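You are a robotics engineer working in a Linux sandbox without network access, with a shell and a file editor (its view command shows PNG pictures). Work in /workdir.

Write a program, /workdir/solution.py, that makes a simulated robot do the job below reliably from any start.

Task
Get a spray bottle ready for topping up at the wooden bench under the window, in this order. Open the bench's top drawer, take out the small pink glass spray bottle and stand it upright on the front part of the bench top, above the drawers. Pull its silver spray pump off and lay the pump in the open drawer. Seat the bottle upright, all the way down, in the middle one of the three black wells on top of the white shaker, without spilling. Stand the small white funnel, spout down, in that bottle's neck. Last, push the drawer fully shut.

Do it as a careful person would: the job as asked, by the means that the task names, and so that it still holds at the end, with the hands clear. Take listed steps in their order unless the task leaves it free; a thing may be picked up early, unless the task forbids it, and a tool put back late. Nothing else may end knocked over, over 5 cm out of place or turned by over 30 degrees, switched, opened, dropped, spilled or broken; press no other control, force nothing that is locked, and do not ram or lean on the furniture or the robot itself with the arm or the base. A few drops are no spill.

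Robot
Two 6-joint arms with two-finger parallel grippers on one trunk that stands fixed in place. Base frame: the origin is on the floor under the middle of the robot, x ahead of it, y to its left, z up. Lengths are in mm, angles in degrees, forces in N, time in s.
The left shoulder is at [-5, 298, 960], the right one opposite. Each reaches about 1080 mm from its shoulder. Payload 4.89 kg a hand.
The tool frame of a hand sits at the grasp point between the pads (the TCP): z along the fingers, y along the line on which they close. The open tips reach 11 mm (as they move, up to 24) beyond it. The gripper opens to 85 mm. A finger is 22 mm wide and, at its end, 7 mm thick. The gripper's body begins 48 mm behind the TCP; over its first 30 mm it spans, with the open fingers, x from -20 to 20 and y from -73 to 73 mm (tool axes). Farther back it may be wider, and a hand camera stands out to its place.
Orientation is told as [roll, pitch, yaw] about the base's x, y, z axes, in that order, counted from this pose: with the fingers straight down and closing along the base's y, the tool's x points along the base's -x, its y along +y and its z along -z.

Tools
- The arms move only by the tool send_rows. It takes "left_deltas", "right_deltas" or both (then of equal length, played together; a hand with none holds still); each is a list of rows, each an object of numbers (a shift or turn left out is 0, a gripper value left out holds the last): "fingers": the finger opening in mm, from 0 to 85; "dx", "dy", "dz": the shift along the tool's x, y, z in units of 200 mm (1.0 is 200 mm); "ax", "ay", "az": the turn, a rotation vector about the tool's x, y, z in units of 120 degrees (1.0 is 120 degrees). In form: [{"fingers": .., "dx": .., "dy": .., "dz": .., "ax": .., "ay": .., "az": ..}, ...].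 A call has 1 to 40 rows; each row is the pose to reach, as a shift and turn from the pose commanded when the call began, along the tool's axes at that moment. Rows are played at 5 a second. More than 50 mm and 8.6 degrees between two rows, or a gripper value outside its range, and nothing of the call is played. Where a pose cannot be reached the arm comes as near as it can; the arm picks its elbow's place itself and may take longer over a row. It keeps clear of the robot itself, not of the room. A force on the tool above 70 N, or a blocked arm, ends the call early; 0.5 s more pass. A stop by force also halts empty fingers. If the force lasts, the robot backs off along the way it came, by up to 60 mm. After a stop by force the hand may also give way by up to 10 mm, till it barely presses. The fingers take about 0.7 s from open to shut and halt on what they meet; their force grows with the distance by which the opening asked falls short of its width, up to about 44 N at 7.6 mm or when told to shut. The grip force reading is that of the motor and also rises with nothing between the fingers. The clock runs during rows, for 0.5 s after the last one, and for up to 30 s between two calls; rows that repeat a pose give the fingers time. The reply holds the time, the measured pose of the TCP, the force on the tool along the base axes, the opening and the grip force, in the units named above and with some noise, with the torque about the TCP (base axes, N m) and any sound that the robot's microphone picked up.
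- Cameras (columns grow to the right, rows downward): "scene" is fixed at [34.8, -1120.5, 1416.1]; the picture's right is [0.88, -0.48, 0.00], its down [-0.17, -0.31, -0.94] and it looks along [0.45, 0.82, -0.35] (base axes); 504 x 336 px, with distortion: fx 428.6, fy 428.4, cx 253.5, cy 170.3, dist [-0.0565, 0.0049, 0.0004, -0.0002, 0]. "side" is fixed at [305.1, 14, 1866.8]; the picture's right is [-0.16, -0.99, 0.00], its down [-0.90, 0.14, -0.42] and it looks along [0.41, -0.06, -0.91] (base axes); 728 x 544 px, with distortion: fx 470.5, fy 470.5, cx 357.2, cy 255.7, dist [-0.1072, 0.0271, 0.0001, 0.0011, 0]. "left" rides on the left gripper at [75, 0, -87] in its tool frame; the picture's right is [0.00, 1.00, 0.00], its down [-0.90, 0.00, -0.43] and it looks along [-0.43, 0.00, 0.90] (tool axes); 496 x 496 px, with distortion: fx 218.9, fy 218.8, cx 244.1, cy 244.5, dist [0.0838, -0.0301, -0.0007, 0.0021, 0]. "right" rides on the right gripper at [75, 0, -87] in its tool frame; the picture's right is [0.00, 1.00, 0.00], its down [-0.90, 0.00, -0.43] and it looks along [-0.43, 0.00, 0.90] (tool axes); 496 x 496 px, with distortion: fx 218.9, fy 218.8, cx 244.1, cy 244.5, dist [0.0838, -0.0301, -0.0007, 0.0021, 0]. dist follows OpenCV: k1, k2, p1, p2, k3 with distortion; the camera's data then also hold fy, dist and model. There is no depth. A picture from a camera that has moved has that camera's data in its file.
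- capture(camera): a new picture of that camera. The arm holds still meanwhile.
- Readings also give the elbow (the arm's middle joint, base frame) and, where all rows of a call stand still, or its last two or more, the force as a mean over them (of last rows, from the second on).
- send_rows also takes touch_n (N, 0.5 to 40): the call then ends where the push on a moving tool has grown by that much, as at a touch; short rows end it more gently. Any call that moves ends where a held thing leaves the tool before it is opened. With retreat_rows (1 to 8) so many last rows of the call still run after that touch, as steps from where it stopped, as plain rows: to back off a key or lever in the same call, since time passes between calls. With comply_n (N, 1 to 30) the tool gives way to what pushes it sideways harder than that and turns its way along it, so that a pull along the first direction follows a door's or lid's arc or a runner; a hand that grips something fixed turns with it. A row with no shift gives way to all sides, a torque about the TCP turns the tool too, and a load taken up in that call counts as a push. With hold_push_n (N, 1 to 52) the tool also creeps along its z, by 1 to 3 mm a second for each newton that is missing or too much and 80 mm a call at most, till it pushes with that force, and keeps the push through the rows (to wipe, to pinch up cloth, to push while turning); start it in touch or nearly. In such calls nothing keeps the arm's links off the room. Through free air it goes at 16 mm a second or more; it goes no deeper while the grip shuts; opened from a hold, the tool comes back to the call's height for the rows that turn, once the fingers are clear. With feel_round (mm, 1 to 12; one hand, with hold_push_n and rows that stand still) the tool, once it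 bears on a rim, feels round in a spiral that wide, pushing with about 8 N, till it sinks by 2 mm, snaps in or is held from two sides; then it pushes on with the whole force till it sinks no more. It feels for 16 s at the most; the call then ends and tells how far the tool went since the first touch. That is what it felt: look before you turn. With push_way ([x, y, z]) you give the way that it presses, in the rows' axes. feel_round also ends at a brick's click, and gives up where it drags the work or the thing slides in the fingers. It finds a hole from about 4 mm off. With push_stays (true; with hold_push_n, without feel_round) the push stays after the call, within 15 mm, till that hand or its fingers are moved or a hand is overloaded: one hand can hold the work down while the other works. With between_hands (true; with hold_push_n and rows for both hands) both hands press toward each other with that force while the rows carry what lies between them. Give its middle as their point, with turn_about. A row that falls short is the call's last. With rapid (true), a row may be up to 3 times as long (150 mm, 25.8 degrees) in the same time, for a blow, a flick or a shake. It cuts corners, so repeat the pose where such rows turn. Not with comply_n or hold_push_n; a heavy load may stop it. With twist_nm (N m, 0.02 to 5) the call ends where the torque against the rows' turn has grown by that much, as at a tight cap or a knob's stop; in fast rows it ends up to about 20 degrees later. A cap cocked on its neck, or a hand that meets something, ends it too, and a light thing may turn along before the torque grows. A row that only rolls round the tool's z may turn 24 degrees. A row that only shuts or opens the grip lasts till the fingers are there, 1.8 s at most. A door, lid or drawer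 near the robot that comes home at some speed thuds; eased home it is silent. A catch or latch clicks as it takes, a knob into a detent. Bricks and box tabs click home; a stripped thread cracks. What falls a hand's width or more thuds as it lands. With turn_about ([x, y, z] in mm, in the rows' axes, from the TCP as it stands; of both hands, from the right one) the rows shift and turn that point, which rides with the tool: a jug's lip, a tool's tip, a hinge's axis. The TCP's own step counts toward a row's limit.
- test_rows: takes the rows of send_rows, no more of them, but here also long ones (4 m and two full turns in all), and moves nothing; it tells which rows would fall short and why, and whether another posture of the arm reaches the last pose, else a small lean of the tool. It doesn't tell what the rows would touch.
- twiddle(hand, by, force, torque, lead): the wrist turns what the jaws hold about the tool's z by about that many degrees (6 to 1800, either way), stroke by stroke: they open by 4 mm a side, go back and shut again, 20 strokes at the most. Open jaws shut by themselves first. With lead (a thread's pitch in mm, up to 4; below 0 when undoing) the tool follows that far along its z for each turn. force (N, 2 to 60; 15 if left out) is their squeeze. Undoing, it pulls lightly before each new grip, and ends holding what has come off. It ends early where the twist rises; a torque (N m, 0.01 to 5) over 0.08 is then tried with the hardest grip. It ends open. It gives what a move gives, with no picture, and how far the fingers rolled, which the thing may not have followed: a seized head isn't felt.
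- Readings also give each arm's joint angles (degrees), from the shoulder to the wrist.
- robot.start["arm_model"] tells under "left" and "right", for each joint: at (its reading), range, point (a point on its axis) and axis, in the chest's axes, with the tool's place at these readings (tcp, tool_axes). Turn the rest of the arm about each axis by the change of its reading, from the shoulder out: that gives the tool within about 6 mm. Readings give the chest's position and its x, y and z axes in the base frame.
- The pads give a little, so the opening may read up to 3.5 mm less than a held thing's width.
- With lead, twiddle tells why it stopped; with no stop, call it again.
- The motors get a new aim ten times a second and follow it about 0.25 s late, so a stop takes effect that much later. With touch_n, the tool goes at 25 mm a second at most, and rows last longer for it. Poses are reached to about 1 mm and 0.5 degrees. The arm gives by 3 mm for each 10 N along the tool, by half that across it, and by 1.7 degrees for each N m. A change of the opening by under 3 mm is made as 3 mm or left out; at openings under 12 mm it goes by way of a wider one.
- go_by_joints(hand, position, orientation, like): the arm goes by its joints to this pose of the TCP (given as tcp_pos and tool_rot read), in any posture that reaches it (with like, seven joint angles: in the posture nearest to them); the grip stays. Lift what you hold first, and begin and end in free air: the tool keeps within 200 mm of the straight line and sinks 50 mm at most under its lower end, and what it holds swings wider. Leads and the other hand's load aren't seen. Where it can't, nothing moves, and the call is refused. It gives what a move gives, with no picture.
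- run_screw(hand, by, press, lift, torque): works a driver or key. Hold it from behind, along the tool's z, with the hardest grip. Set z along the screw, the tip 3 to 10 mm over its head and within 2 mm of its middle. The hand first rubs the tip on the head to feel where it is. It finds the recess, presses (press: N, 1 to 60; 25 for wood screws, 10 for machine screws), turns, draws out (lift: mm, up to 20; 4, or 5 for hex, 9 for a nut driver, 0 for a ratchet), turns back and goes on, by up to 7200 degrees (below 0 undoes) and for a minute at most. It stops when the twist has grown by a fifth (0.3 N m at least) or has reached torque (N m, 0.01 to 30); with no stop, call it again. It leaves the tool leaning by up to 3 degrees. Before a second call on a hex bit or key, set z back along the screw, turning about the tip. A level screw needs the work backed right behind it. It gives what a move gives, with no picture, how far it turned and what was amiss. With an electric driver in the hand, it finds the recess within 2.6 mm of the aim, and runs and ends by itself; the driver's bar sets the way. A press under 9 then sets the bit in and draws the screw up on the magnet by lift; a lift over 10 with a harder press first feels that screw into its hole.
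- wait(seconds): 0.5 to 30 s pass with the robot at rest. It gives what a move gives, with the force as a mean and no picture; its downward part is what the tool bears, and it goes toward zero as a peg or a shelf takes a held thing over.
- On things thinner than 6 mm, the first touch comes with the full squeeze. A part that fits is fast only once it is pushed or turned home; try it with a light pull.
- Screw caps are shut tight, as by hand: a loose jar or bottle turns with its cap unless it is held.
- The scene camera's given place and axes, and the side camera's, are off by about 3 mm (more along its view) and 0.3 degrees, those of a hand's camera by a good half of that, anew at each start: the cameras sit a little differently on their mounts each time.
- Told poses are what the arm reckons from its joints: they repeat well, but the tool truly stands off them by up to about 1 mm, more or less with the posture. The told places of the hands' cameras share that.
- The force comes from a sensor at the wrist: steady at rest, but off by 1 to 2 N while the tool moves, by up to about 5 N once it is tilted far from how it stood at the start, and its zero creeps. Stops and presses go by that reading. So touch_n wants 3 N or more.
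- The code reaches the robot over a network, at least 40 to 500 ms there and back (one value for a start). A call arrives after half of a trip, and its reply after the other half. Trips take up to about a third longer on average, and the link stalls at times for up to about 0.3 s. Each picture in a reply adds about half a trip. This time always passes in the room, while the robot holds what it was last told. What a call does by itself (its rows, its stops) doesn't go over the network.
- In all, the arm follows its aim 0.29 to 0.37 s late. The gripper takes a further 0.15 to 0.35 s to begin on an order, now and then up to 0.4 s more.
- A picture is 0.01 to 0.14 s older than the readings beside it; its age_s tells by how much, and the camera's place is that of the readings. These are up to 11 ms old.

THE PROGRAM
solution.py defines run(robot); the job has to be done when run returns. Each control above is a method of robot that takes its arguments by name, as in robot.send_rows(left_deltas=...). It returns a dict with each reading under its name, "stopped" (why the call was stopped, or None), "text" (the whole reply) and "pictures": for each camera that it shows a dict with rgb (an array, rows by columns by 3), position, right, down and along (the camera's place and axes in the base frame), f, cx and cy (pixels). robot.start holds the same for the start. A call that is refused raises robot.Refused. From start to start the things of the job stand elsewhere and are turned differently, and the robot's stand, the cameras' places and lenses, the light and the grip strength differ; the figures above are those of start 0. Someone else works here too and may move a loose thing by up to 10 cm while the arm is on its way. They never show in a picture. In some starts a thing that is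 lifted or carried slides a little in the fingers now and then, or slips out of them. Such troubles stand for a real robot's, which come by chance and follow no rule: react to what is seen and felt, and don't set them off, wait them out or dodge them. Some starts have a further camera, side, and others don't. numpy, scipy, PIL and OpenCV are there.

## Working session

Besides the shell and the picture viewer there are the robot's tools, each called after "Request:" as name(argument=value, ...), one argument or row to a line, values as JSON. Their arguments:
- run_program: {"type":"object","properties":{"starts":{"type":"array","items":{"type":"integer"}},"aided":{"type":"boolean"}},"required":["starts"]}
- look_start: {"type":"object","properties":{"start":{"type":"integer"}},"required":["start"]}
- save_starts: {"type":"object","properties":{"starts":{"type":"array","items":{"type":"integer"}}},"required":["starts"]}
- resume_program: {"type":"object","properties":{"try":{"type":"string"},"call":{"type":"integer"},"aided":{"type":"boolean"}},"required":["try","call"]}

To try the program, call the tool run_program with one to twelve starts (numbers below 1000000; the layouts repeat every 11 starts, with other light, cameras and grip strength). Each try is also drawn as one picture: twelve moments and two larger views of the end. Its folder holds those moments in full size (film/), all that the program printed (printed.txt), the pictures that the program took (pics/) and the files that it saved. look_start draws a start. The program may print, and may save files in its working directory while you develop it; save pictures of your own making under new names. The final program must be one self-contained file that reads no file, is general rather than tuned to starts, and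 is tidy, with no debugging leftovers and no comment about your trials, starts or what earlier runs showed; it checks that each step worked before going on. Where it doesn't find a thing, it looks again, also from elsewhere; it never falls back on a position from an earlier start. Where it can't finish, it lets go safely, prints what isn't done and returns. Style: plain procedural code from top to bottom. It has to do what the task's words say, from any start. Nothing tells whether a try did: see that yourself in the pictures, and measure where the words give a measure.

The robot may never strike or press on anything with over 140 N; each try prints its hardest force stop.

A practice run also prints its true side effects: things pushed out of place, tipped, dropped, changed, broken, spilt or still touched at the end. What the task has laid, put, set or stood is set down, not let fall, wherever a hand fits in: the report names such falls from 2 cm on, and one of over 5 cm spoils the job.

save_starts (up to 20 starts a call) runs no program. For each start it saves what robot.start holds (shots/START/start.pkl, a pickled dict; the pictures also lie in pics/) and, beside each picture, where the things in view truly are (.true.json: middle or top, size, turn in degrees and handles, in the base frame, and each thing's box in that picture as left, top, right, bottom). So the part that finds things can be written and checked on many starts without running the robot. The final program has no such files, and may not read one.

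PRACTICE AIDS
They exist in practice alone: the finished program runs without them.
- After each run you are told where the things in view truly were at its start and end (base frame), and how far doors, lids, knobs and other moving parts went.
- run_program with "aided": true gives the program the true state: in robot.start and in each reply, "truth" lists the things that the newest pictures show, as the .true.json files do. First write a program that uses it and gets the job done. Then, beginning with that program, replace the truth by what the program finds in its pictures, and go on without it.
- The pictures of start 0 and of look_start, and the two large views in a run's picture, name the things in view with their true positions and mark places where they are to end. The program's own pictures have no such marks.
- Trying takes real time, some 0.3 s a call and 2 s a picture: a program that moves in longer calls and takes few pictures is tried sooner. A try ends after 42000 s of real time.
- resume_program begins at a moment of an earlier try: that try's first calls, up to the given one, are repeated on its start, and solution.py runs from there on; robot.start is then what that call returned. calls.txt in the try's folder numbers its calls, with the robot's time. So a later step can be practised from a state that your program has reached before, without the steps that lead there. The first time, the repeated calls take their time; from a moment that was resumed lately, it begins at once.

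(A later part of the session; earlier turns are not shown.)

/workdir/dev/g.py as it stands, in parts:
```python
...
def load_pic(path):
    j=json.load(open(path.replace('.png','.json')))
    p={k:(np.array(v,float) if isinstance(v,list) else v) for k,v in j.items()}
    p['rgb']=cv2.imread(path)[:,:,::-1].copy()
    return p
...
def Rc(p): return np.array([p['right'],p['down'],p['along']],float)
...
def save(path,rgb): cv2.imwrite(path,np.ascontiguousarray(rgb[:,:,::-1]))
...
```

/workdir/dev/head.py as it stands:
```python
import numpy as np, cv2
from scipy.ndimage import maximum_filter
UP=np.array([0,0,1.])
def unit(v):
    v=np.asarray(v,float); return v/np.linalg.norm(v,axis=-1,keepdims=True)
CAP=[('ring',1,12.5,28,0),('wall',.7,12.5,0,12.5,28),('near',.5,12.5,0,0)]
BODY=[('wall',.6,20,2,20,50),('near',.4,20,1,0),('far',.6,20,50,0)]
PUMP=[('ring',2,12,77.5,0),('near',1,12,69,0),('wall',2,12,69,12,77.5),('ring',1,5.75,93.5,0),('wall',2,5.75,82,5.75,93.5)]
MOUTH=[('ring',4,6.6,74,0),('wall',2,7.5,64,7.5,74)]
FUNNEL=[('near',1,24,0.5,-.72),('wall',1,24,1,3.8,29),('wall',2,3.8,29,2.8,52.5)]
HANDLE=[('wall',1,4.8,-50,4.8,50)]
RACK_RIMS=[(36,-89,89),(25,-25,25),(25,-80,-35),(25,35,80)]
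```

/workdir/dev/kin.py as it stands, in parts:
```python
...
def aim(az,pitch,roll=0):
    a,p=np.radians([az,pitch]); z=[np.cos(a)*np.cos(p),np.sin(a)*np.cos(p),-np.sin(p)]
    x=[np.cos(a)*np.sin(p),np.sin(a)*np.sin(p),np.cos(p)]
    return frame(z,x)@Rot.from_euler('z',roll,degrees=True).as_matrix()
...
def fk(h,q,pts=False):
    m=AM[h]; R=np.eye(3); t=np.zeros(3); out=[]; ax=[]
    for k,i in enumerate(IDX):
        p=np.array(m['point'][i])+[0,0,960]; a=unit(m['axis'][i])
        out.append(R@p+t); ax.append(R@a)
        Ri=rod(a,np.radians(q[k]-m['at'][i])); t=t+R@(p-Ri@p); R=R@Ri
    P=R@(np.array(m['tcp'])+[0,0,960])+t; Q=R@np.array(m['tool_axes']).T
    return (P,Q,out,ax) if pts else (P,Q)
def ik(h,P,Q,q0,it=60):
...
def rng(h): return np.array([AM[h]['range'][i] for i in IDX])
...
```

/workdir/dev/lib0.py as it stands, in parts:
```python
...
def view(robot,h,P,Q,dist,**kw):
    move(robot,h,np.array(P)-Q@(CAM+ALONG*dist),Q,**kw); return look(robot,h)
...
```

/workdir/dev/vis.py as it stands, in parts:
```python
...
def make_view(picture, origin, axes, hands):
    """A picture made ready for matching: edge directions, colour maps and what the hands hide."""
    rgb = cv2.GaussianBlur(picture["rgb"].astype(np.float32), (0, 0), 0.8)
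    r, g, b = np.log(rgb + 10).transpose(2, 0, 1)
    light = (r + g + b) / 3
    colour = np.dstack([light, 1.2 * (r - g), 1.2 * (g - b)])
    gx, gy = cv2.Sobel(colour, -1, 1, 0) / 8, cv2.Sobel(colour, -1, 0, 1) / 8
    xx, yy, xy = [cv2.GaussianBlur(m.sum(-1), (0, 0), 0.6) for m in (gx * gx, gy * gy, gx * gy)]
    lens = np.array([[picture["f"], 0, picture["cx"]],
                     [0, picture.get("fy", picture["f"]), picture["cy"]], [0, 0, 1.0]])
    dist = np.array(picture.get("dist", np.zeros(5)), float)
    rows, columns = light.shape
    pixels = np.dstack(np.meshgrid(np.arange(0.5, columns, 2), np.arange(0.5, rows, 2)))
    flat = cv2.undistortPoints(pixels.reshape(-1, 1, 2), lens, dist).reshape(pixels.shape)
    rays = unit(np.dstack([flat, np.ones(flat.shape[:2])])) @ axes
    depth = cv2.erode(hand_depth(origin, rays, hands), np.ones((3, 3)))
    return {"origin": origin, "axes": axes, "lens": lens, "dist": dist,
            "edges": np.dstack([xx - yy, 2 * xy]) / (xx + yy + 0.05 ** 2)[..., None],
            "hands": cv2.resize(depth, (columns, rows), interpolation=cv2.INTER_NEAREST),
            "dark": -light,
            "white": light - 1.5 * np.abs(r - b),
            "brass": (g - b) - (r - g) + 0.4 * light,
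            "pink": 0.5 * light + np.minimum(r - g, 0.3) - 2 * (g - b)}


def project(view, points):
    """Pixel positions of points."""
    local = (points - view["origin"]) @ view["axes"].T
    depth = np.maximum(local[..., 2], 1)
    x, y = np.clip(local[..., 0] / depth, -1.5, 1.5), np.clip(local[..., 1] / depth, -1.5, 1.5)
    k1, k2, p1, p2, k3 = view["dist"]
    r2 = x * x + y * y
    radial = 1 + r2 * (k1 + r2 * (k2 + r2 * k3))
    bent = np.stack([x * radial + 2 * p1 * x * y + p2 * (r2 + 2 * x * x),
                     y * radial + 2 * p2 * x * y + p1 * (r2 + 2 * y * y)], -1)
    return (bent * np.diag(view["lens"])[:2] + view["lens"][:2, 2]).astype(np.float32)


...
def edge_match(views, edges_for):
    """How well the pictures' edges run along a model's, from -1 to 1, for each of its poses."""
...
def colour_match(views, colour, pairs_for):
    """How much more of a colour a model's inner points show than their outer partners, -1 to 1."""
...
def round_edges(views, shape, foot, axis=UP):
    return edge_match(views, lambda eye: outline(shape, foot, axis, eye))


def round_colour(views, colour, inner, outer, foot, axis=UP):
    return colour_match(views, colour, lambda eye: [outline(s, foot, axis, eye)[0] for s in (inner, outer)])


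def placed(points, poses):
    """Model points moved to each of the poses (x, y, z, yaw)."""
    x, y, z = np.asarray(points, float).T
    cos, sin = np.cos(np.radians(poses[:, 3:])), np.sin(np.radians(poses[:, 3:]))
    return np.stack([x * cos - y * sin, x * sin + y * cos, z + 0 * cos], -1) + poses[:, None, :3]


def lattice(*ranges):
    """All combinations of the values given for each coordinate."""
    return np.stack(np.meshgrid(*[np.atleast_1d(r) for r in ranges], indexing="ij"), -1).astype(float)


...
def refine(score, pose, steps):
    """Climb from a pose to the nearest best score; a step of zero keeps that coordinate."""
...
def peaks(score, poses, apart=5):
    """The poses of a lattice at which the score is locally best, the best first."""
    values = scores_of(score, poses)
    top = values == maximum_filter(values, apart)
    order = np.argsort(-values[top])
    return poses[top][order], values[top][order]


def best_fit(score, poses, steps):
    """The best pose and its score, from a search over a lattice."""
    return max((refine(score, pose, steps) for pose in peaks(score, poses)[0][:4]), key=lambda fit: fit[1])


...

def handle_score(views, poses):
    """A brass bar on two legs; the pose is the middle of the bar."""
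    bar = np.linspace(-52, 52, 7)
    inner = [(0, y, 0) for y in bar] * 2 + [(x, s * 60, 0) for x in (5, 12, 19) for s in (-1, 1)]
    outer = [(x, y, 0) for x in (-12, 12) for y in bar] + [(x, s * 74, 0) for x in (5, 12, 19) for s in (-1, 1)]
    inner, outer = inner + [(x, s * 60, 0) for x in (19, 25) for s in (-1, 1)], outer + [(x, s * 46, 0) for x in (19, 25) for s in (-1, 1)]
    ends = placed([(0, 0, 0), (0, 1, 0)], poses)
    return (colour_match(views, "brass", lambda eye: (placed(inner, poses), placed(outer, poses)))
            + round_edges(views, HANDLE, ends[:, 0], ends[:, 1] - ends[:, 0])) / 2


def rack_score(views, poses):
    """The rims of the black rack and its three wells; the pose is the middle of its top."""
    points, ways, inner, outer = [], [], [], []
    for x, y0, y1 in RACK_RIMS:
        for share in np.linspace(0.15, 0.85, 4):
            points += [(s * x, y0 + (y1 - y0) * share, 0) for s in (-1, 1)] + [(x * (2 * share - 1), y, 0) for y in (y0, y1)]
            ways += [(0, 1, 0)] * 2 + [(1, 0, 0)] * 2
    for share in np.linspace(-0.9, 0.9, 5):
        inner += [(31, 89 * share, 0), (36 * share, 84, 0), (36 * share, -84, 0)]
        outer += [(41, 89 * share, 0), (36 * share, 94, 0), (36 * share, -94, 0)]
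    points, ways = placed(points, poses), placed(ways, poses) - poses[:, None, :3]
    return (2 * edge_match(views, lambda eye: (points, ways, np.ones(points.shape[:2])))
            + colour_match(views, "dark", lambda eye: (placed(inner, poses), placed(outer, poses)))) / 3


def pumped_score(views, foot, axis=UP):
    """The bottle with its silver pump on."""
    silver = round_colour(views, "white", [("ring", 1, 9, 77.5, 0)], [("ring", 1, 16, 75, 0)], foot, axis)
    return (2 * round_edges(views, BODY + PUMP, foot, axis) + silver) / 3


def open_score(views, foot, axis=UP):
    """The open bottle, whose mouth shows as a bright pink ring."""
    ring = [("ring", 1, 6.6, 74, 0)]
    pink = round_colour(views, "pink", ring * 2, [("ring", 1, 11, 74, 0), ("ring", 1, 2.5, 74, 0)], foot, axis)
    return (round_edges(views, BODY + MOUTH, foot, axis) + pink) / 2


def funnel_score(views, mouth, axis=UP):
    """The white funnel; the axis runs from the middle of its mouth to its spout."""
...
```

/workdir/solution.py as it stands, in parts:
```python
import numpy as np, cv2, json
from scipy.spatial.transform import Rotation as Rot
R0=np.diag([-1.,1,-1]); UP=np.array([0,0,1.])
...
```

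```bash
cd /workdir/dev; cat > t3.py <<'E'
from kin import *
def path(h,poses,q):
    out=[]
    P0,Q0=fk(h,q)
    for P,Q in poses:
        w=Rot.from_matrix(Q0.T@Q).as_rotvec(); n=8
        for k in range(1,n+1):
            q=ik(h,P0+(P-P0)*k/n,Q0@Rot.from_rotvec(w*k/n).as_matrix(),q)
            if q is None: return out+['X']
            r=rng(h)
            if (q<r[:,0]).any() or (q>r[:,1]).any(): return out+['LIM'+str(np.round(q).astype(int).tolist())]
        P0,Q0=P,Q; out.append(np.round(q).astype(int).tolist())
    return out
A=lambda az,p,r=180: aim(az,p,r)
qL=np.array([28.3,-6.8,83.1,76.2,90,28.3]); qR=np.array([.3,-6.8,79.2,72.5,90,.3])
Os=[np.array(o,float) for o in ((630,-200,0),(680,-250,0),(630,-150,0),(580,-250,0),(680,-150,0),(580,-150,0))]
if __name__=='__main__':
  for O in Os[1],Os[3],Os[4]:
    print('O',O)
    for F in ((95,272),(95,430),(30,430),(140,200)):
        F=O+np.r_[F,900]; s=''
        for az in (-90,-60,0,45,70,90):
            r=path('left',[(F+[0,0,140],A(0,90)),(F+[0,0,110],A(az,75)),(F+[0,0,54],A(az,75)),(F+[0,0,130],A(az,75)),(O+[60,300,1060],A(-90,85)[:, :]@np.eye(3) if 0 else A(0,90)),(O+[90,200,1000],A(-90,25,0))],qL)
            s+=f' {az}:'+('ok q3=%d q6=%d'%(r[2][2],r[2][5]) if len(r)==6 and not isinstance(r[-1],str) else str(len(r))+r[-1])
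        print('  funnel',F-O,s)
    for L in ((-185,60),(-133,60),(-185,-60),(-133,-60)):
        L=O+np.r_[L,729]; s=''
        for az in (-125,-90,-55,55,90,125):
            r=path('left',[(O+[-110,70,980],A(0,90)),(O+[-110,-50,980],A(0,90)),(L+[0,0,200],A(az,60,0)),(L,A(az,60,0))],qL)
            s+=f' {az}:'+('ok q3=%d q6=%d'%(r[2][2],r[2][5]) if len(r)==4 and not isinstance(r[-1],str) else str(len(r))+r[-1])
        print('  lay',L-O,s)
E
python t3.py
cat > t2.py <<'E'
from t import *
r='../runs/007_start0/pics/'; ims=[]
for n in ('045_right','047_right','067_right','090_right','093_right','099_right','101_right','105_left'):
    p=load_pic(r+n+'.png'); rgb=cv2.GaussianBlur(p['rgb'].astype(np.float32),(0,0),0.8); R,G,B=np.log(rgb+10).transpose(2,0,1)
    m=R+B-2*G; m2=np.minimum(R-G,.35)-np.maximum(G-B,0)
    ims.append(np.vstack([p['rgb'][120:380,120:380]]+[np.dstack([np.clip(128+300*x,0,255).astype(np.uint8)]*3)[120:380,120:380] for x in (m,m2)]))
save('m.png',np.hstack(ims))
E
python t2.py
```

```text
O [ 680. -250.    0.]
  funnel [ 95. 272. 900.]  -90:ok q3=58 q6=-74 -60:ok q3=65 q6=-42 0:ok q3=66 q6=21 45:ok q3=55 q6=68 70:ok q3=45 q6=94 90:ok q3=36 q6=114
  funnel [ 95. 430. 900.]  -90:ok q3=71 q6=-86 -60:ok q3=78 q6=-55 0:ok q3=82 q6=9 45:ok q3=74 q6=56 70:ok q3=67 q6=83 90:ok q3=61 q6=103
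  funnel [ 30. 430. 900.]  -90:ok q3=85 q6=-86 -60:ok q3=91 q6=-54 0:ok q3=93 q6=10 45:ok q3=86 q6=58 70:ok q3=80 q6=84 90:ok q3=75 q6=105
  funnel [140. 200. 900.]  -90:1X -60:1X 0:1X 45:1X 70:1X 90:1X
  lay [-185.   60.  729.]  -125:ok q3=79 q6=90 -90:ok q3=93 q6=131 -55:ok q3=97 q6=169 55:3X 90:3X 125:ok q3=19 q6=-8
  lay [-133.   60.  729.]  -125:ok q3=70 q6=87 -90:ok q3=85 q6=128 -55:ok q3=91 q6=166 55:3X 90:3X 125:3X
  lay [-185.  -60.  729.]  -125:ok q3=57 q6=98 -90:ok q3=73 q6=138 -55:3LIM[49, 42, 76, 148, 87, 175] 55:3X 90:3X 125:3X
  lay [-133.  -60.  729.]  -125:ok q3=46 q6=95 -90:ok q3=65 q6=136 -55:ok q3=70 q6=172 55:3X 90:3X 125:3X
O [ 580. -250.    0.]
  funnel [ 95. 272. 900.]  -90:ok q3=80 q6=-72 -60:ok q3=85 q6=-40 0:ok q3=84 q6=24 45:ok q3=75 q6=72 70:ok q3=68 q6=98 90:ok q3=62 q6=118
  funnel [ 95. 430. 900.]  -90:ok q3=91 q6=-86 -60:ok q3=97 q6=-54 0:ok q3=99 q6=10 45:ok q3=92 q6=58 70:ok q3=87 q6=85 90:ok q3=82 q6=105
  funnel [ 30. 430. 900.]  -90:ok q3=102 q6=-85 -60:ok q3=107 q6=-53 0:ok q3=109 q6=12 45:ok q3=102 q6=60 70:ok q3=97 q6=87 90:ok q3=93 q6=107
  funnel [140. 200. 900.]  -90:ok q3=62 q6=-68 -60:ok q3=68 q6=-36 0:ok q3=67 q6=27 45:ok q3=55 q6=75 70:ok q3=45 q6=101 90:ok q3=36 q6=121
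  lay [-185.   60.  729.]  -125:ok q3=93 q6=96 -90:ok q3=104 q6=137 -55:ok q3=106 q6=175 55:ok q3=68 q6=-62 90:ok q3=51 q6=-30 125:ok q3=45 q6=-4
  lay [-133.   60.  729.]  -125:ok q3=86 q6=92 -90:ok q3=98 q6=133 -55:ok q3=102 q6=172 55:ok q3=63 q6=-66 90:ok q3=44 q6=-33 125:ok q3=35 q6=-6
  lay [-185.  -60.  729.]  -125:ok q3=72 q6=104 -90:ok q3=84 q6=144 -55:3LIM[56, 37, 86, 153, 90, 181] 55:ok q3=29 q6=-58 90:3X 125:3X
  lay [-133.  -60.  729.]  -125:ok q3=65 q6=101 -90:ok q3=79 q6=141 -55:3LIM[52, 39, 81, 151, 89, 178] 55:3X 90:3X 125:3X
O [ 680. -150.    0.]
  funnel [ 95. 272. 900.]  -90:ok q3=68 q6=-82 -60:ok q3=75 q6=-50 0:ok q3=77 q6=13 45:ok q3=68 q6=61 70:ok q3=61 q6=87 90:ok q3=54 q6=108
  funnel [ 95. 430. 900.]  -90:ok q3=75 q6=-95 -60:ok q3=82 q6=-63 0:ok q3=87 q6=1 45:ok q3=81 q6=48 70:ok q3=75 q6=75 90:ok q3=69 q6=96
  funnel [ 30. 430. 900.]  -90:ok q3=88 q6=-95 -60:ok q3=95 q6=-64 0:ok q3=99 q6=1 45:ok q3=93 q6=49 70:ok q3=88 q6=75 90:ok q3=83 q6=96
  funnel [140. 200. 900.]  -90:ok q3=49 q6=-77 -60:ok q3=58 q6=-45 0:ok q3=59 q6=18 45:ok q3=47 q6=65 70:ok q3=36 q6=91 90:2X
  lay [-185.   60.  729.]  -125:ok q3=92 q6=81 -90:ok q3=105 q6=122 -55:ok q3=111 q6=162 55:ok q3=80 q6=-75 90:ok q3=63 q6=-41 125:ok q3=54 q6=-13
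  lay [-133.   60.  729.]  -125:ok q3=84 q6=79 -90:ok q3=98 q6=120 -55:ok q3=105 q6=159 55:ok q3=74 q6=-78 90:ok q3=55 q6=-43 125:ok q3=43 q6=-15
  lay [-185.  -60.  729.]  -125:ok q3=76 q6=91 -90:ok q3=90 q6=132 -55:ok q3=94 q6=170 55:ok q3=52 q6=-68 90:ok q3=25 q6=-35 125:3X
  lay [-133.  -60.  729.]  -125:ok q3=67 q6=88 -90:ok q3=82 q6=129 -55:ok q3=88 q6=167 55:ok q3=45 q6=-72 90:3LIM[46, 72, 2, 54, 102, -19] 125:3X
```

View /workdir/dev/m.png

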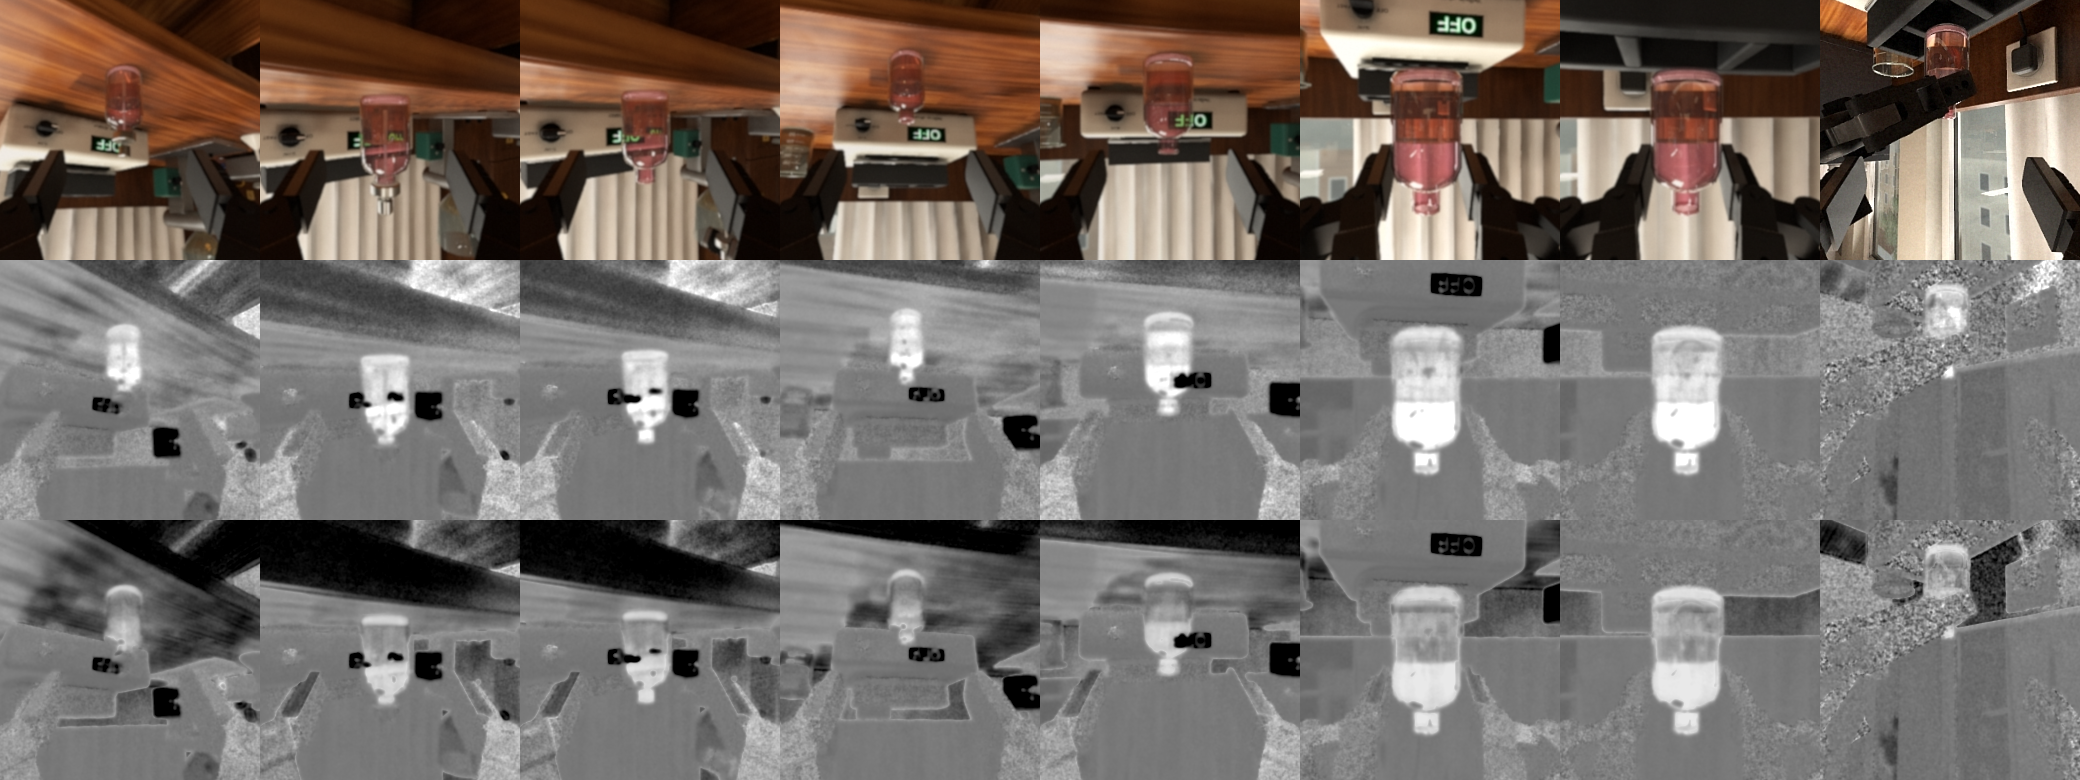

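```bash
cd /workdir/dev; cat > p1.py <<'E'
"""Gets the small pink spray bottle ready for topping up.

Things are found by matching their shapes in the pictures of the two hand cameras. Once the top
drawer's handle is found, all places are in the bench frame: its origin lies on the floor under the
bench's front edge, in line with the middle of the handle; x runs into the bench, y to the left and
z up. Lengths are in mm, angles in degrees, forces in N.
"""
import cv2
import numpy as np
from scipy.ndimage import maximum_filter
from scipy.spatial.transform import Rotation

UP = np.array([0.0, 0.0, 1.0])
PARKING = {"left": (400, 280, 1200), "right": (400, -560, 1250)}  # base frame

# Sizes of the furniture.
BENCH_TOP, BENCH_UNDERSIDE = 900, 873
HANDLE_HEIGHT, HANDLE_OVERHANG = 798, 21
DRAWER_FLOOR, DRAWER_RIM, DRAWER_HALF_WIDTH, HANDLE_TO_INSIDE, DRAWER_PULL = 717, 866, 195, 56, 322
RACK_TOP, WELL_FLOOR = 1020, 984
RACK_RIMS = [(36, -89, 89), (25, -25, 25), (25, -80, -35), (25, 35, 80)]  # half depth, from y, to y

# Sizes of the things.
BOTTLE_WIDTH, BOTTLE_HEIGHT, COLLAR_WIDTH = 40, 74, 24
SPOUT_WIDTH, FUNNEL_LENGTH, SPOUT_IN_NECK = 7.6, 52.5, 26
RIM_GRIP = 44.5  # the funnel's thin rim is 48 wide and takes no harder squeeze

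# Round things are lists of their edges, with a weight for each:
# ("wall", weight, radius, height, radius, height) is the outline of a cone or cylinder;
# ("ring" | "near" | "far", weight, radius, height, slope of its wall) is a circle or a half of it.
HANDLE = [("wall", 1, 4.8, -50, 4.8, 50)]
CAP = [("ring", 1, 12.5, 28, 0), ("wall", 0.7, 12.5, 0, 12.5, 28), ("near", 0.5, 12.5, 0, 0)]
BODY = [("wall", 0.6, 20, 2, 20, 50), ("near", 0.4, 20, 1, 0), ("far", 0.6, 20, 50, 0),
        ("wall", 0.6, 19, 54, 11, 62)]
MOUTH = [("ring", 4, 6.6, 74, 0), ("wall", 2, 7.5, 64, 7.5, 74)]
PUMP = [("ring", 2, 12, 77.5, 0), ("near", 1, 12, 69, 0), ("wall", 2, 12, 69, 12, 77.5),
        ("ring", 1, 5.75, 93.5, 0), ("wall", 2, 5.75, 82, 5.75, 93.5)]
TUBE = [("wall", 1, 1.5, 12, 1.5, 66)]
FUNNEL = [("near", 1, 24, 0.5, -0.72), ("wall", 1, 24, 1, 3.8, 29), ("wall", 2, 3.8, 29, 2.8, 52.5)]

state = {}  # the newest readings, the bench frame and what has been found


class Trouble(Exception):
    """A step did not go as it should."""


def check(condition, complaint):
    if not condition:
        raise Trouble(complaint)


# ---------------------------------------------------------------- geometry

def unit(vector):
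    vector = np.asarray(vector, float)
    return vector / np.linalg.norm(vector, axis=-1, keepdims=True)


def length(vector):
    return np.linalg.norm(vector, axis=-1)


def way(heading, pitch=0):
    """The direction with this heading that points down by pitch."""
    heading, pitch = np.radians(heading), np.radians(pitch)
    return np.stack(np.broadcast_arrays(np.cos(heading) * np.cos(pitch), np.sin(heading) * np.cos(pitch),
                                        -np.sin(pitch)), -1)


def tool_axes(along, camera_side):
    """Tool axes (as columns) with the fingers along one direction and the camera toward another."""
    z = unit(along)
    x = unit(camera_side - z * (z * camera_side).sum(-1, keepdims=True))
    return np.stack([x, np.cross(z, x), z], -1)


def aim(heading, pitch, camera_on_top=False):
    """Tool axes for fingers that point along way(heading, pitch) and close on a level line."""
    return tool_axes(way(heading, pitch), way(heading, pitch + (-90 if camera_on_top else 90)))


def around(middle, reach, step):
    """Values at even steps to both sides of a middle one."""
    return middle + step * np.arange(-(reach // step), reach // step + 1)


def in_bench_frame(point):
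    return (np.asarray(point, float) - state["origin"]) @ state["turn"]


# ---------------------------------------------------------------- moving

def pose(hand):
    """Place and axes of a hand's tool."""
    turn = Rotation.from_euler("xyz", state["readings"][hand + "_tool_rot"], degrees=True).as_matrix()
    return in_bench_frame(state["readings"][hand + "_tcp_pos"]), state["turn"].T @ turn @ np.diag([-1, 1, -1])


def force(hand):
    return np.array(state["readings"][hand + "_wrist_force"]) @ state["turn"]


def opening(hand):
    return state["readings"][hand + "_gripper_width"]


def holds(hand, width):
    """Whether the fingers have halted on something of about this width."""
    return width - 4.5 < opening(hand) < width + 3


def send(robot, hand, rows, **options):
    """Play rows on one hand; gives why they were stopped, if they were."""
    try:
        reply = robot.send_rows(**{hand + "_deltas": rows}, **options)
    except robot.Refused as refusal:
        raise Trouble(f"a move was refused: {refusal}")
    state["readings"].update(reply)
    return reply["stopped"]


def move(robot, hand, place, axes=None, fingers=None, step=35, **options):
    """Move in a straight line with a soft start and end; gives why it was stopped, if it was."""
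    for _ in range(4):
        start, start_axes = pose(hand)
        shift = (np.asarray(place, float) - start) @ start_axes
        turn = Rotation.from_matrix(np.eye(3) if axes is None else start_axes.T @ axes).as_rotvec(degrees=True)
        count = int(np.ceil(max(1, length(shift) / step, length(turn) / 7)))
        pace = np.ones(count) if count < 3 else np.r_[0.4, np.ones(count - 1), 0.5, 0.15]
        rows = [dict(zip(("dx", "dy", "dz", "ax", "ay", "az"), (np.r_[shift / 200, turn / 120] * share).tolist()))
                for share in np.r_[np.cumsum(pace) / pace.sum(), 1]]
        if fingers is not None:
            rows = [dict(row, fingers=float(fingers)) for row in rows]
        stopped = send(robot, hand, rows[:40], **options)
        if stopped or len(rows) <= 40:
            break
    return stopped


def go(robot, hand, place, axes=None, fingers=None, step=35, **options):
    """A move that has to arrive."""
    stopped = move(robot, hand, place, axes, fingers, step, **options)
    check(not stopped, f"the {hand} hand was stopped: {stopped}")
    check(length(pose(hand)[0] - place) < 12, f"the {hand} hand cannot reach {np.round(place)}")


def go_by(robot, hand, shift, **options):
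    go(robot, hand, pose(hand)[0] + shift, **options)


def grip(robot, hand, width):
    send(robot, hand, [{"fingers": float(width)}] * 3)


def back_off(robot, hand, distance):
    place, axes = pose(hand)
    go(robot, hand, place - distance * axes[:, 2], step=15)


def lower(robot, hand, expected, limit=8):
    """Go down until the hand or its load rests on something; gives the height of the tool."""
    place = pose(hand)[0]
    for _ in range(5):
        height = pose(hand)[0][2]
        stopped = move(robot, hand, np.r_[place[:2], expected - limit], step=3, touch_n=4)
        check(opening(hand) > 2, f"the {hand} hand lost its load")
        now = pose(hand)[0][2]
        if not stopped or now < expected + 3 or height - now < 2:
            break
    return now


def park(robot, hand):
    """Take an empty hand up and away from the bench."""
    (x, y, z), axes = pose(hand)
    if z < 1080 or x > 100:
        move(robot, hand, (min(x, 80), y, max(z, 1080)))
    go(robot, hand, in_bench_frame(PARKING[hand]), aim(0, 90), fingers=85)


def look(robot, hand):
    """A new view from a hand's camera."""
    picture = robot.capture(camera=hand)["pictures"][hand]
    axes = np.array([picture["right"], picture["down"], picture["along"]]) @ state["turn"]
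    hands = [(*pose(side), opening(side)) for side in ("left", "right")]
    return make_view(picture, in_bench_frame(picture["position"]), axes, hands)


def look_from(robot, hand, place, axes, fingers=None):
    move(robot, hand, place, axes, fingers)
    return look(robot, hand)


E
python - <<'E'
s=open('/workdir/dev/vis.py').read()
s=s.replace('''"pink": 0.5 * light + np.minimum(r - g, 0.3) - 2 * (g - b)}''','''"magenta": 2 * np.clip(r + b - 2 * g, 0, 0.5),
            "pink": 0.5 * light + np.minimum(r - g, 0.3) - 2 * (g - b)}''')
s=s[:s.index('def handle_score')]+'''def handle_score(views, poses):
    """A brass bar on two legs, under the bench's edge; the pose is the middle of the bar."""
    bar, legs = np.linspace(-52, 52, 7), [(x, side) for x in (12, 18, 24) for side in (-1, 1)]
    inner = [(0, y, 0) for y in bar] * 2 + [(x, side * 60, 0) for x, side in legs] * 2
    outer = [(x, y, 0) for x in (-12, 12) for y in bar] + [(x, side * y, 0) for y in (46, 74) for x, side in legs]
    along = way(poses[:, 3] + 90)
    edge = placed([(HANDLE_OVERHANG, y, BENCH_TOP - HANDLE_HEIGHT) for y in around(0, 300, 40)], poses)
    return (2 * colour_match(views, "brass", lambda eye: (placed(inner, poses), placed(outer, poses)))
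            + 2 * round_edges(views, HANDLE, poses[:, :3], along)
            + edge_match(views, lambda eye: (edge, along[:, None], 1))) / 5


def rack_score(views, poses):
    """The rims of the black rack and its three wells; the pose is the middle of its top."""
    points, ways, inner, outer = [], [], [], []
    for x, y0, y1 in RACK_RIMS:
        for share in np.linspace(0.15, 0.85, 4):
            points += [(side * x, y0 + (y1 - y0) * share, 0) for side in (-1, 1)]
            points += [(x * (2 * share - 1), y, 0) for y in (y0, y1)]
            ways += [(0, 1, 0), (0, 1, 0), (1, 0, 0), (1, 0, 0)]
    for share in np.linspace(-0.9, 0.9, 5):
        inner += [(31, 89 * share, 0), (36 * share, 84, 0), (36 * share, -84, 0)]
        outer += [(41, 89 * share, 0), (36 * share, 94, 0), (36 * share, -94, 0)]
    points, ways = placed(points, poses), placed(ways, poses) - poses[:, None, :3]
    return (2 * edge_match(views, lambda eye: (points, ways, 1))
            + colour_match(views, "dark", lambda eye: (placed(inner, poses), placed(outer, poses)))) / 3


def glass_score(views, foot, axis=UP):
    """The pink tint of the bottle's body."""
    inner = [("wall", 1, 17, 5, 17, 50), ("wall", 1, 17, 42, 12, 58), ("near", 1, 17, 3, 0)]
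    outer = [("wall", 1, 23, 5, 23, 50), ("wall", 1, 24, 44, 18, 62), ("near", 1, 23, -2, 0)]
    return round_colour(views, "magenta", inner, outer, foot, axis)


def closed_bottle_score(views, foot, axis=UP):
    """The bottle with its silver pump on."""
    silver = round_colour(views, "white", [("ring", 1, 9, 77.5, 0)], [("ring", 1, 16, 75, 0)], foot, axis)
    return (4 * round_edges(views, BODY + PUMP, foot, axis) + silver + 2 * glass_score(views, foot, axis)) / 7


def mouth_score(views, foot, axis=UP):
    """The bright pink ring of the bottle's open mouth."""
    ring = [("ring", 1, 6.6, BOTTLE_HEIGHT, 0)] * 2
    beside = [("ring", 1, radius, BOTTLE_HEIGHT, 0) for radius in (2.5, 11)]
    return (round_edges(views, MOUTH, foot, axis) + round_colour(views, "pink", ring, beside, foot, axis)) / 2


def open_bottle_score(views, foot, axis=UP):
    return (2 * mouth_score(views, foot, axis) + round_edges(views, BODY, foot, axis)
            + 2 * glass_score(views, foot, axis)) / 5


def pump_score(views, foot, axis):
    """The pump by itself, with its white tube; foot is where the bottle's would be."""
    tube = round_colour(views, "white", [("wall", 1, 0.1, 13, 0.1, 66)], [("wall", 1, 5, 13, 5, 66)], foot, axis)
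    return (round_edges(views, PUMP + TUBE, foot, axis) + tube) / 2


def funnel_score(views, mouth, axis=UP):
    """The white funnel; the axis runs from the middle of its mouth to its spout."""
    inner = [("near", 1, 20, 3, 0), ("wall", 1, 20, 3, 2, 27), ("wall", 1, 0.5, 31, 0.5, 50)]
    outer = [("near", 1, 29, -2, 0), ("wall", 1, 27, 4, 8, 31), ("wall", 1, 7.5, 33, 6.5, 52)]
    return (round_edges(views, FUNNEL, mouth, axis) + round_colour(views, "white", inner, outer, mouth, axis)) / 2


def standing(score, views, near, reach):
    """Place and score of the best match for an upright thing within reach of a place."""
    places = lattice(around(near[0], reach, 3), around(near[1], reach, 3), near[2])
    return best_fit(lambda foot: score(views, foot), places, (1, 1, 0))


def held(score, views, hand, point, axis, reach, swing, loose=False):
    """Point, axis and score of a thing in a hand, which may have slid and swung between the pads."""
    axes = pose(hand)[1]
    pivot = (pose(hand)[0] - point) @ axis

    def posed(changes):
        turned = Rotation.from_rotvec(changes[:, 3:] @ axes.T, degrees=True).apply(axis)
        return point + pivot * (axis - turned) + changes[:, :3] @ axes.T, turned

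    changes = lattice(around(0, reach, 2), 0, around(0, reach, 2), 0, around(0, swing, 4), 0)
    steps = (1, 1, 1, 2 * loose, 2, 2 * loose)
    change, value = best_fit(lambda change: score(views, *posed(change)), changes, steps)
    points, turned = posed(change[None])
    return points[0], turned[0], value


'''
open('/workdir/dev/p2.py','w').write(s)
E
cat > p3.py <<'E'
# ---------------------------------------------------------------- room for the hands

def drawer_front():
    """Where the inside of the open drawer begins."""
    return state["handle"][0] + HANDLE_TO_INSIDE


def hand_room(places, axes, width):
    """The gap that a hand at each of these poses leaves to the drawer's walls and the bench top."""
    balls = [(0, 0, -80, 40), (0, 0, -120, 40), (0, 0, -170, 45), (0, 0, -230, 55), (75, 0, -100, 28)]
    for side in (-1, 1):
        balls += [(0, side * (width / 2 + 5), 8, 14), (0, side * (width / 2 + 10), -18, 14),
                  (0, side * (width * 0.3 + 30), -50, 20)]
    balls = np.array(balls, float)
    middles = places[:, None] + np.einsum("...ij,kj->...ki", axes, balls[:, :3])
    front, half = drawer_front(), DRAWER_HALF_WIDTH
    boxes = [((front - 20, -half - 35, 0), (front, half + 35, DRAWER_RIM)),
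             ((front, half, 0), (0, half + 15, DRAWER_RIM)), ((front, -half - 15, 0), (0, -half, DRAWER_RIM)),
             ((0, -999, BENCH_UNDERSIDE), (999, 999, BENCH_TOP))]
    return np.min([length(middles - np.clip(middles, *box)) - balls[:, 3] for box in boxes], axis=(0, 2))


def drawer_floor(step):
    return lattice(np.arange(drawer_front() + 10, 0, step), around(0, DRAWER_HALF_WIDTH - 10, step), DRAWER_FLOOR)


def drawer_views(robot, hand, sides):
    """Views of the open drawer's floor from above."""
    middle = drawer_front() / 2
    return [look_from(robot, hand, (middle + 30 + 35 * (i % 2), y, 970), aim(0, 90)) for i, y in enumerate(sides)]


def pump_spot(views):
    """Place and heading for the tool that leave the pump and the fingers most room between the caps."""
    caps, values = peaks(lambda foot: round_edges(views, CAP, foot), drawer_floor(2.5), 9)
    caps = caps[values > 0.4 * np.median(values[:10])]
    gaps = KDTree(caps[:, :2])
    discs = [(8, 0, 14), (-8, 0, 8)] + [(along, 0, 3) for along in range(20, 75, 9)]
    discs += [(along, side * across, 10) for along, across in ((14, 20), (-4, 21), (-18, 28)) for side in (-1, 1)]
    discs = np.array(discs, float)
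    poses = lattice(np.arange(drawer_front(), -40, 4), around(20, 130, 4), DRAWER_FLOOR + 24, range(-130, -69, 10))
    poses = poses.reshape(-1, 4)
    middles = placed(discs * (1, 1, 0), poses)[..., :2]
    to_caps = (gaps.query(middles)[0] - 12.5 - discs[:, 2]).min(-1)
    to_walls = np.minimum(DRAWER_HALF_WIDTH - np.abs(middles[..., 1]), middles[..., 0] - drawer_front()).min(-1)
    room = np.min([to_caps, to_walls - 15, hand_room(poses[:, :3], aim(poses[:, 3], 60, True), 36)], axis=0)
    best = room.argmax()
    check(room[best] > 3, "no free place for the pump is seen in the drawer")
    return poses[best, :3], poses[best, 3]


# ---------------------------------------------------------------- the drawer

def find_bench(robot):
    """Find the top drawer's handle and set the bench frame by it."""
    park(robot, "right")
    places = lattice(np.arange(420, 850, 4), np.arange(-550, 250, 8), HANDLE_HEIGHT, around(0, 12, 6))
    views = [look_from(robot, "left", (440, 0, 1180), aim(0, 80), 85)]
    for place in ((420, -200, 1120), (480, 150, 1200), (460, -280, 1200)):
        views = [views[-1], look_from(robot, "left", place, aim(0, 75))]
        found, value = best_fit(lambda poses: handle_score(views, poses), places, (2, 2, 0, 0.5))
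        if value > 0.5:
            break
    check(value > 0.5, "the top drawer's handle is not seen")
    ahead = way(found[3])
    state["turn"] = np.column_stack([ahead, np.cross(UP, ahead), UP])
    state["origin"] = np.r_[found[:2], 0] + HANDLE_OVERHANG * ahead
    state["handle"] = in_bench_frame(found[:3])


def handle_grip():
    """Place and axes of the left tool on the handle."""
    axes = tool_axes(way(0, 50) + (0, -0.36, 0), np.array([0, 1, 0]))
    return state["handle"] + (0, 15, 0) - 8 * axes[:, 2], axes


def see_handle(robot):
    """From just in front of the handle, see how far out it stands."""
    for offset in ((-20, 0, 30), (-50, 30, 90), (-20, -40, 130)):
        place, axes = handle_grip()
        views = [look_from(robot, "left", place - 80 * axes[:, 2] + offset, axes, 26)]
        x, y, z = state["handle"]
        places = lattice(around(x, 45, 3), around(y, 12, 4), z, 0)
        found, value = best_fit(lambda poses: handle_score(views, poses, edge=False), places, (1, 1, 0, 0))
        if value > 0.5:
            state["handle"] = np.array([found[0], y, z])
            return
    raise Trouble("the drawer's handle is not seen")


def take_handle(robot):
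    see_handle(robot)
    place, axes = handle_grip()
    go(robot, "left", place - 40 * axes[:, 2], axes)
    go(robot, "left", place, axes, step=8, touch_n=12)
    grip(robot, "left", 0)
    check(holds("left", 9.6), "the fingers missed the handle")


def slide_drawer(robot, distance, **options):
    """Move the handle that the left hand holds along the runners, and keep track of it."""
    start = pose("left")[0]
    stopped = move(robot, "left", start + (distance, 0, 0), **options)
    state["handle"] = state["handle"] + (pose("left")[0][0] - start[0], 0, 0)
    check(holds("left", 9.6), "the handle slipped out of the fingers")
    return stopped


def leave_handle(robot):
    grip(robot, "left", 26)
    back_off(robot, "left", 50)


def open_drawer(robot):
    if "handle" not in state:
        find_bench(robot)
    take_handle(robot)
    slide_drawer(robot, -HANDLE_OVERHANG - DRAWER_PULL - state["handle"][0], step=10, comply_n=10)
    leave_handle(robot)
    see_handle(robot)
    check(state["handle"][0] < -DRAWER_PULL + 5, "the drawer did not come out far enough")
    park(robot, "left")


def shut_drawer(robot):
    go(robot, "left", (state["handle"][0] + 60, 150, 1120), aim(0, 90))
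    take_handle(robot)
    rest = -HANDLE_OVERHANG - state["handle"][0]
    if rest > 30:
        slide_drawer(robot, rest - 25, step=10, comply_n=10)
    for _ in range(3):
        slide_drawer(robot, -HANDLE_OVERHANG + 8 - state["handle"][0], step=1.5, touch_n=20)
        if state["handle"][0] > -HANDLE_OVERHANG - 2:
            break
    leave_handle(robot)
    see_handle(robot)
    check(state["handle"][0] > state["shut"] - 2, "the drawer is not fully shut")
    park(robot, "left")


# ---------------------------------------------------------------- the bottle

def hover(robot, hand, score, place, height, axes_for, fingers):
    """Come to rest over an upright thing, following it if it has been moved; gives its place."""
    for _ in range(4):
        views = [look_from(robot, hand, place + height * UP, axes_for(place), fingers)]
        found, value = standing(score, views, place, 110)
        check(value > 0.35, "the thing is no longer where it was seen")
        if length(found - place) < 8:
            return found
        place = found
    raise Trouble("the thing does not stay in one place")


def axes_from_above(foot):
    """The plainest way to take the bottle from above that keeps the hand off the furniture."""
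    choices = [aim(heading, pitch) for pitch in (90, 75) for heading in (0, -45, 45, -90, 90)]
    rooms = [min(15, hand_room(foot[None] + 54 * UP, axes, 64)[0]) for axes in choices]
    return aim(0, 80) if foot[2] == BENCH_TOP else choices[int(np.argmax(rooms))]


def find_bottle(robot, score):
    """Where the bottle stands, in the drawer or on the bench."""
    for sides in ((-80, 0, 80), (130, 40, -130)):
        views = drawer_views(robot, "right", sides)
        foot, value = best_fit(lambda foot: score(views, foot), drawer_floor(3), (1, 1, 0))
        if value > 0.35:
            return foot
        views = [look_from(robot, "right", (70, y / 2 + 40, 1120), aim(0, 85)) for y in sides]
        foot, value = standing(score, views, (90, 40, BENCH_TOP), 200)
        if value > 0.35:
            return foot
    raise Trouble("the pink bottle is not seen standing anywhere")


def carry_to_front(robot, score, foot):
    """Take the bottle from above and stand it near the bench's front edge."""
    spot = np.array([50.0, 60.0, BENCH_TOP])
    foot = hover(robot, "right", score, foot, 130, axes_from_above, 64)
    axes = axes_from_above(foot)
    place = foot + 44 * UP - 10 * axes[:, 2]
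    go(robot, "right", place - 70 * axes[:, 2], axes)
    go(robot, "right", place, axes, step=10, touch_n=8)
    grip(robot, "right", 0)
    check(holds("right", BOTTLE_WIDTH), "the fingers missed the bottle")
    go(robot, "right", np.r_[place[:2], BENCH_TOP + (86 if foot[2] < BENCH_TOP else 75)], step=20)
    axes = aim(0, np.degrees(np.arcsin(min(1, -axes[2, 2]))))
    place = spot + 44 * UP - 10 * axes[:, 2]
    go(robot, "right", place + 28 * UP, axes, step=25)
    height = lower(robot, "right", place[2], 15)
    check(height < place[2] + 25, "the bottle did not come down on the bench")
    grip(robot, "right", 66)
    go_by(robot, "right", 80 * UP, step=15)
    return spot


def bottle_at_front(robot, score):
    """See to it that the bottle stands at the front of the bench; gives its place."""
    foot = state.pop("bottle", None)
    for _ in range(3):
        foot = find_bottle(robot, score) if foot is None else foot
        if foot[2] == BENCH_TOP:
            foot = hover(robot, "right", score, foot, 135, axes_from_above, 70)
            if 30 < foot[0] < 62 and 20 < foot[1] < 110:
                state["bottle"] = foot
                return foot
        foot = carry_to_front(robot, score, foot)
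    raise Trouble("the bottle does not stay at the front of the bench")


def stand_bottle(robot):
    bottle_at_front(robot, closed_bottle_score)


def take_from_side(robot, score, foot, axes, height):
    """Take the standing bottle with the right hand, at this height over its foot."""
    along = axes[:, 2]
    place = foot + height * UP - 8 * along
    heading = np.degrees(np.arctan2(along[1], along[0]))
    go(robot, "right", foot - 110 * way(heading, 30) + 85 * UP, aim(heading, 45), 70)
    views = [look_from(robot, "right", place - 60 * along, axes)]
    found, value = standing(score, views, foot, 30)
    check(value > 0.25 and length(found - foot) < 10, "the bottle is no longer where it was seen")
    go(robot, "right", place, axes, step=10, touch_n=8)
    grip(robot, "right", 0)
    check(holds("right", BOTTLE_WIDTH), "the fingers missed the bottle")


def pull_pump(robot):
    """The right hand holds the bottle low down while the left one pulls the pump up by its collar."""
    foot = bottle_at_front(robot, closed_bottle_score)
    take_from_side(robot, closed_bottle_score, foot, aim(35, 24), 24)
    holding = pose("right")[0]
    axes = aim(-90, 35)
    place = foot + 77 * UP - 11 * axes[:, 2]
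    go(robot, "left", place - 70 * axes[:, 2] + 60 * UP, axes, 40)
    go(robot, "left", place - 45 * axes[:, 2], axes)
    go(robot, "left", place, axes, step=8, touch_n=10)
    grip(robot, "left", 0)
    check(holds("left", COLLAR_WIDTH), "the fingers missed the pump's collar")
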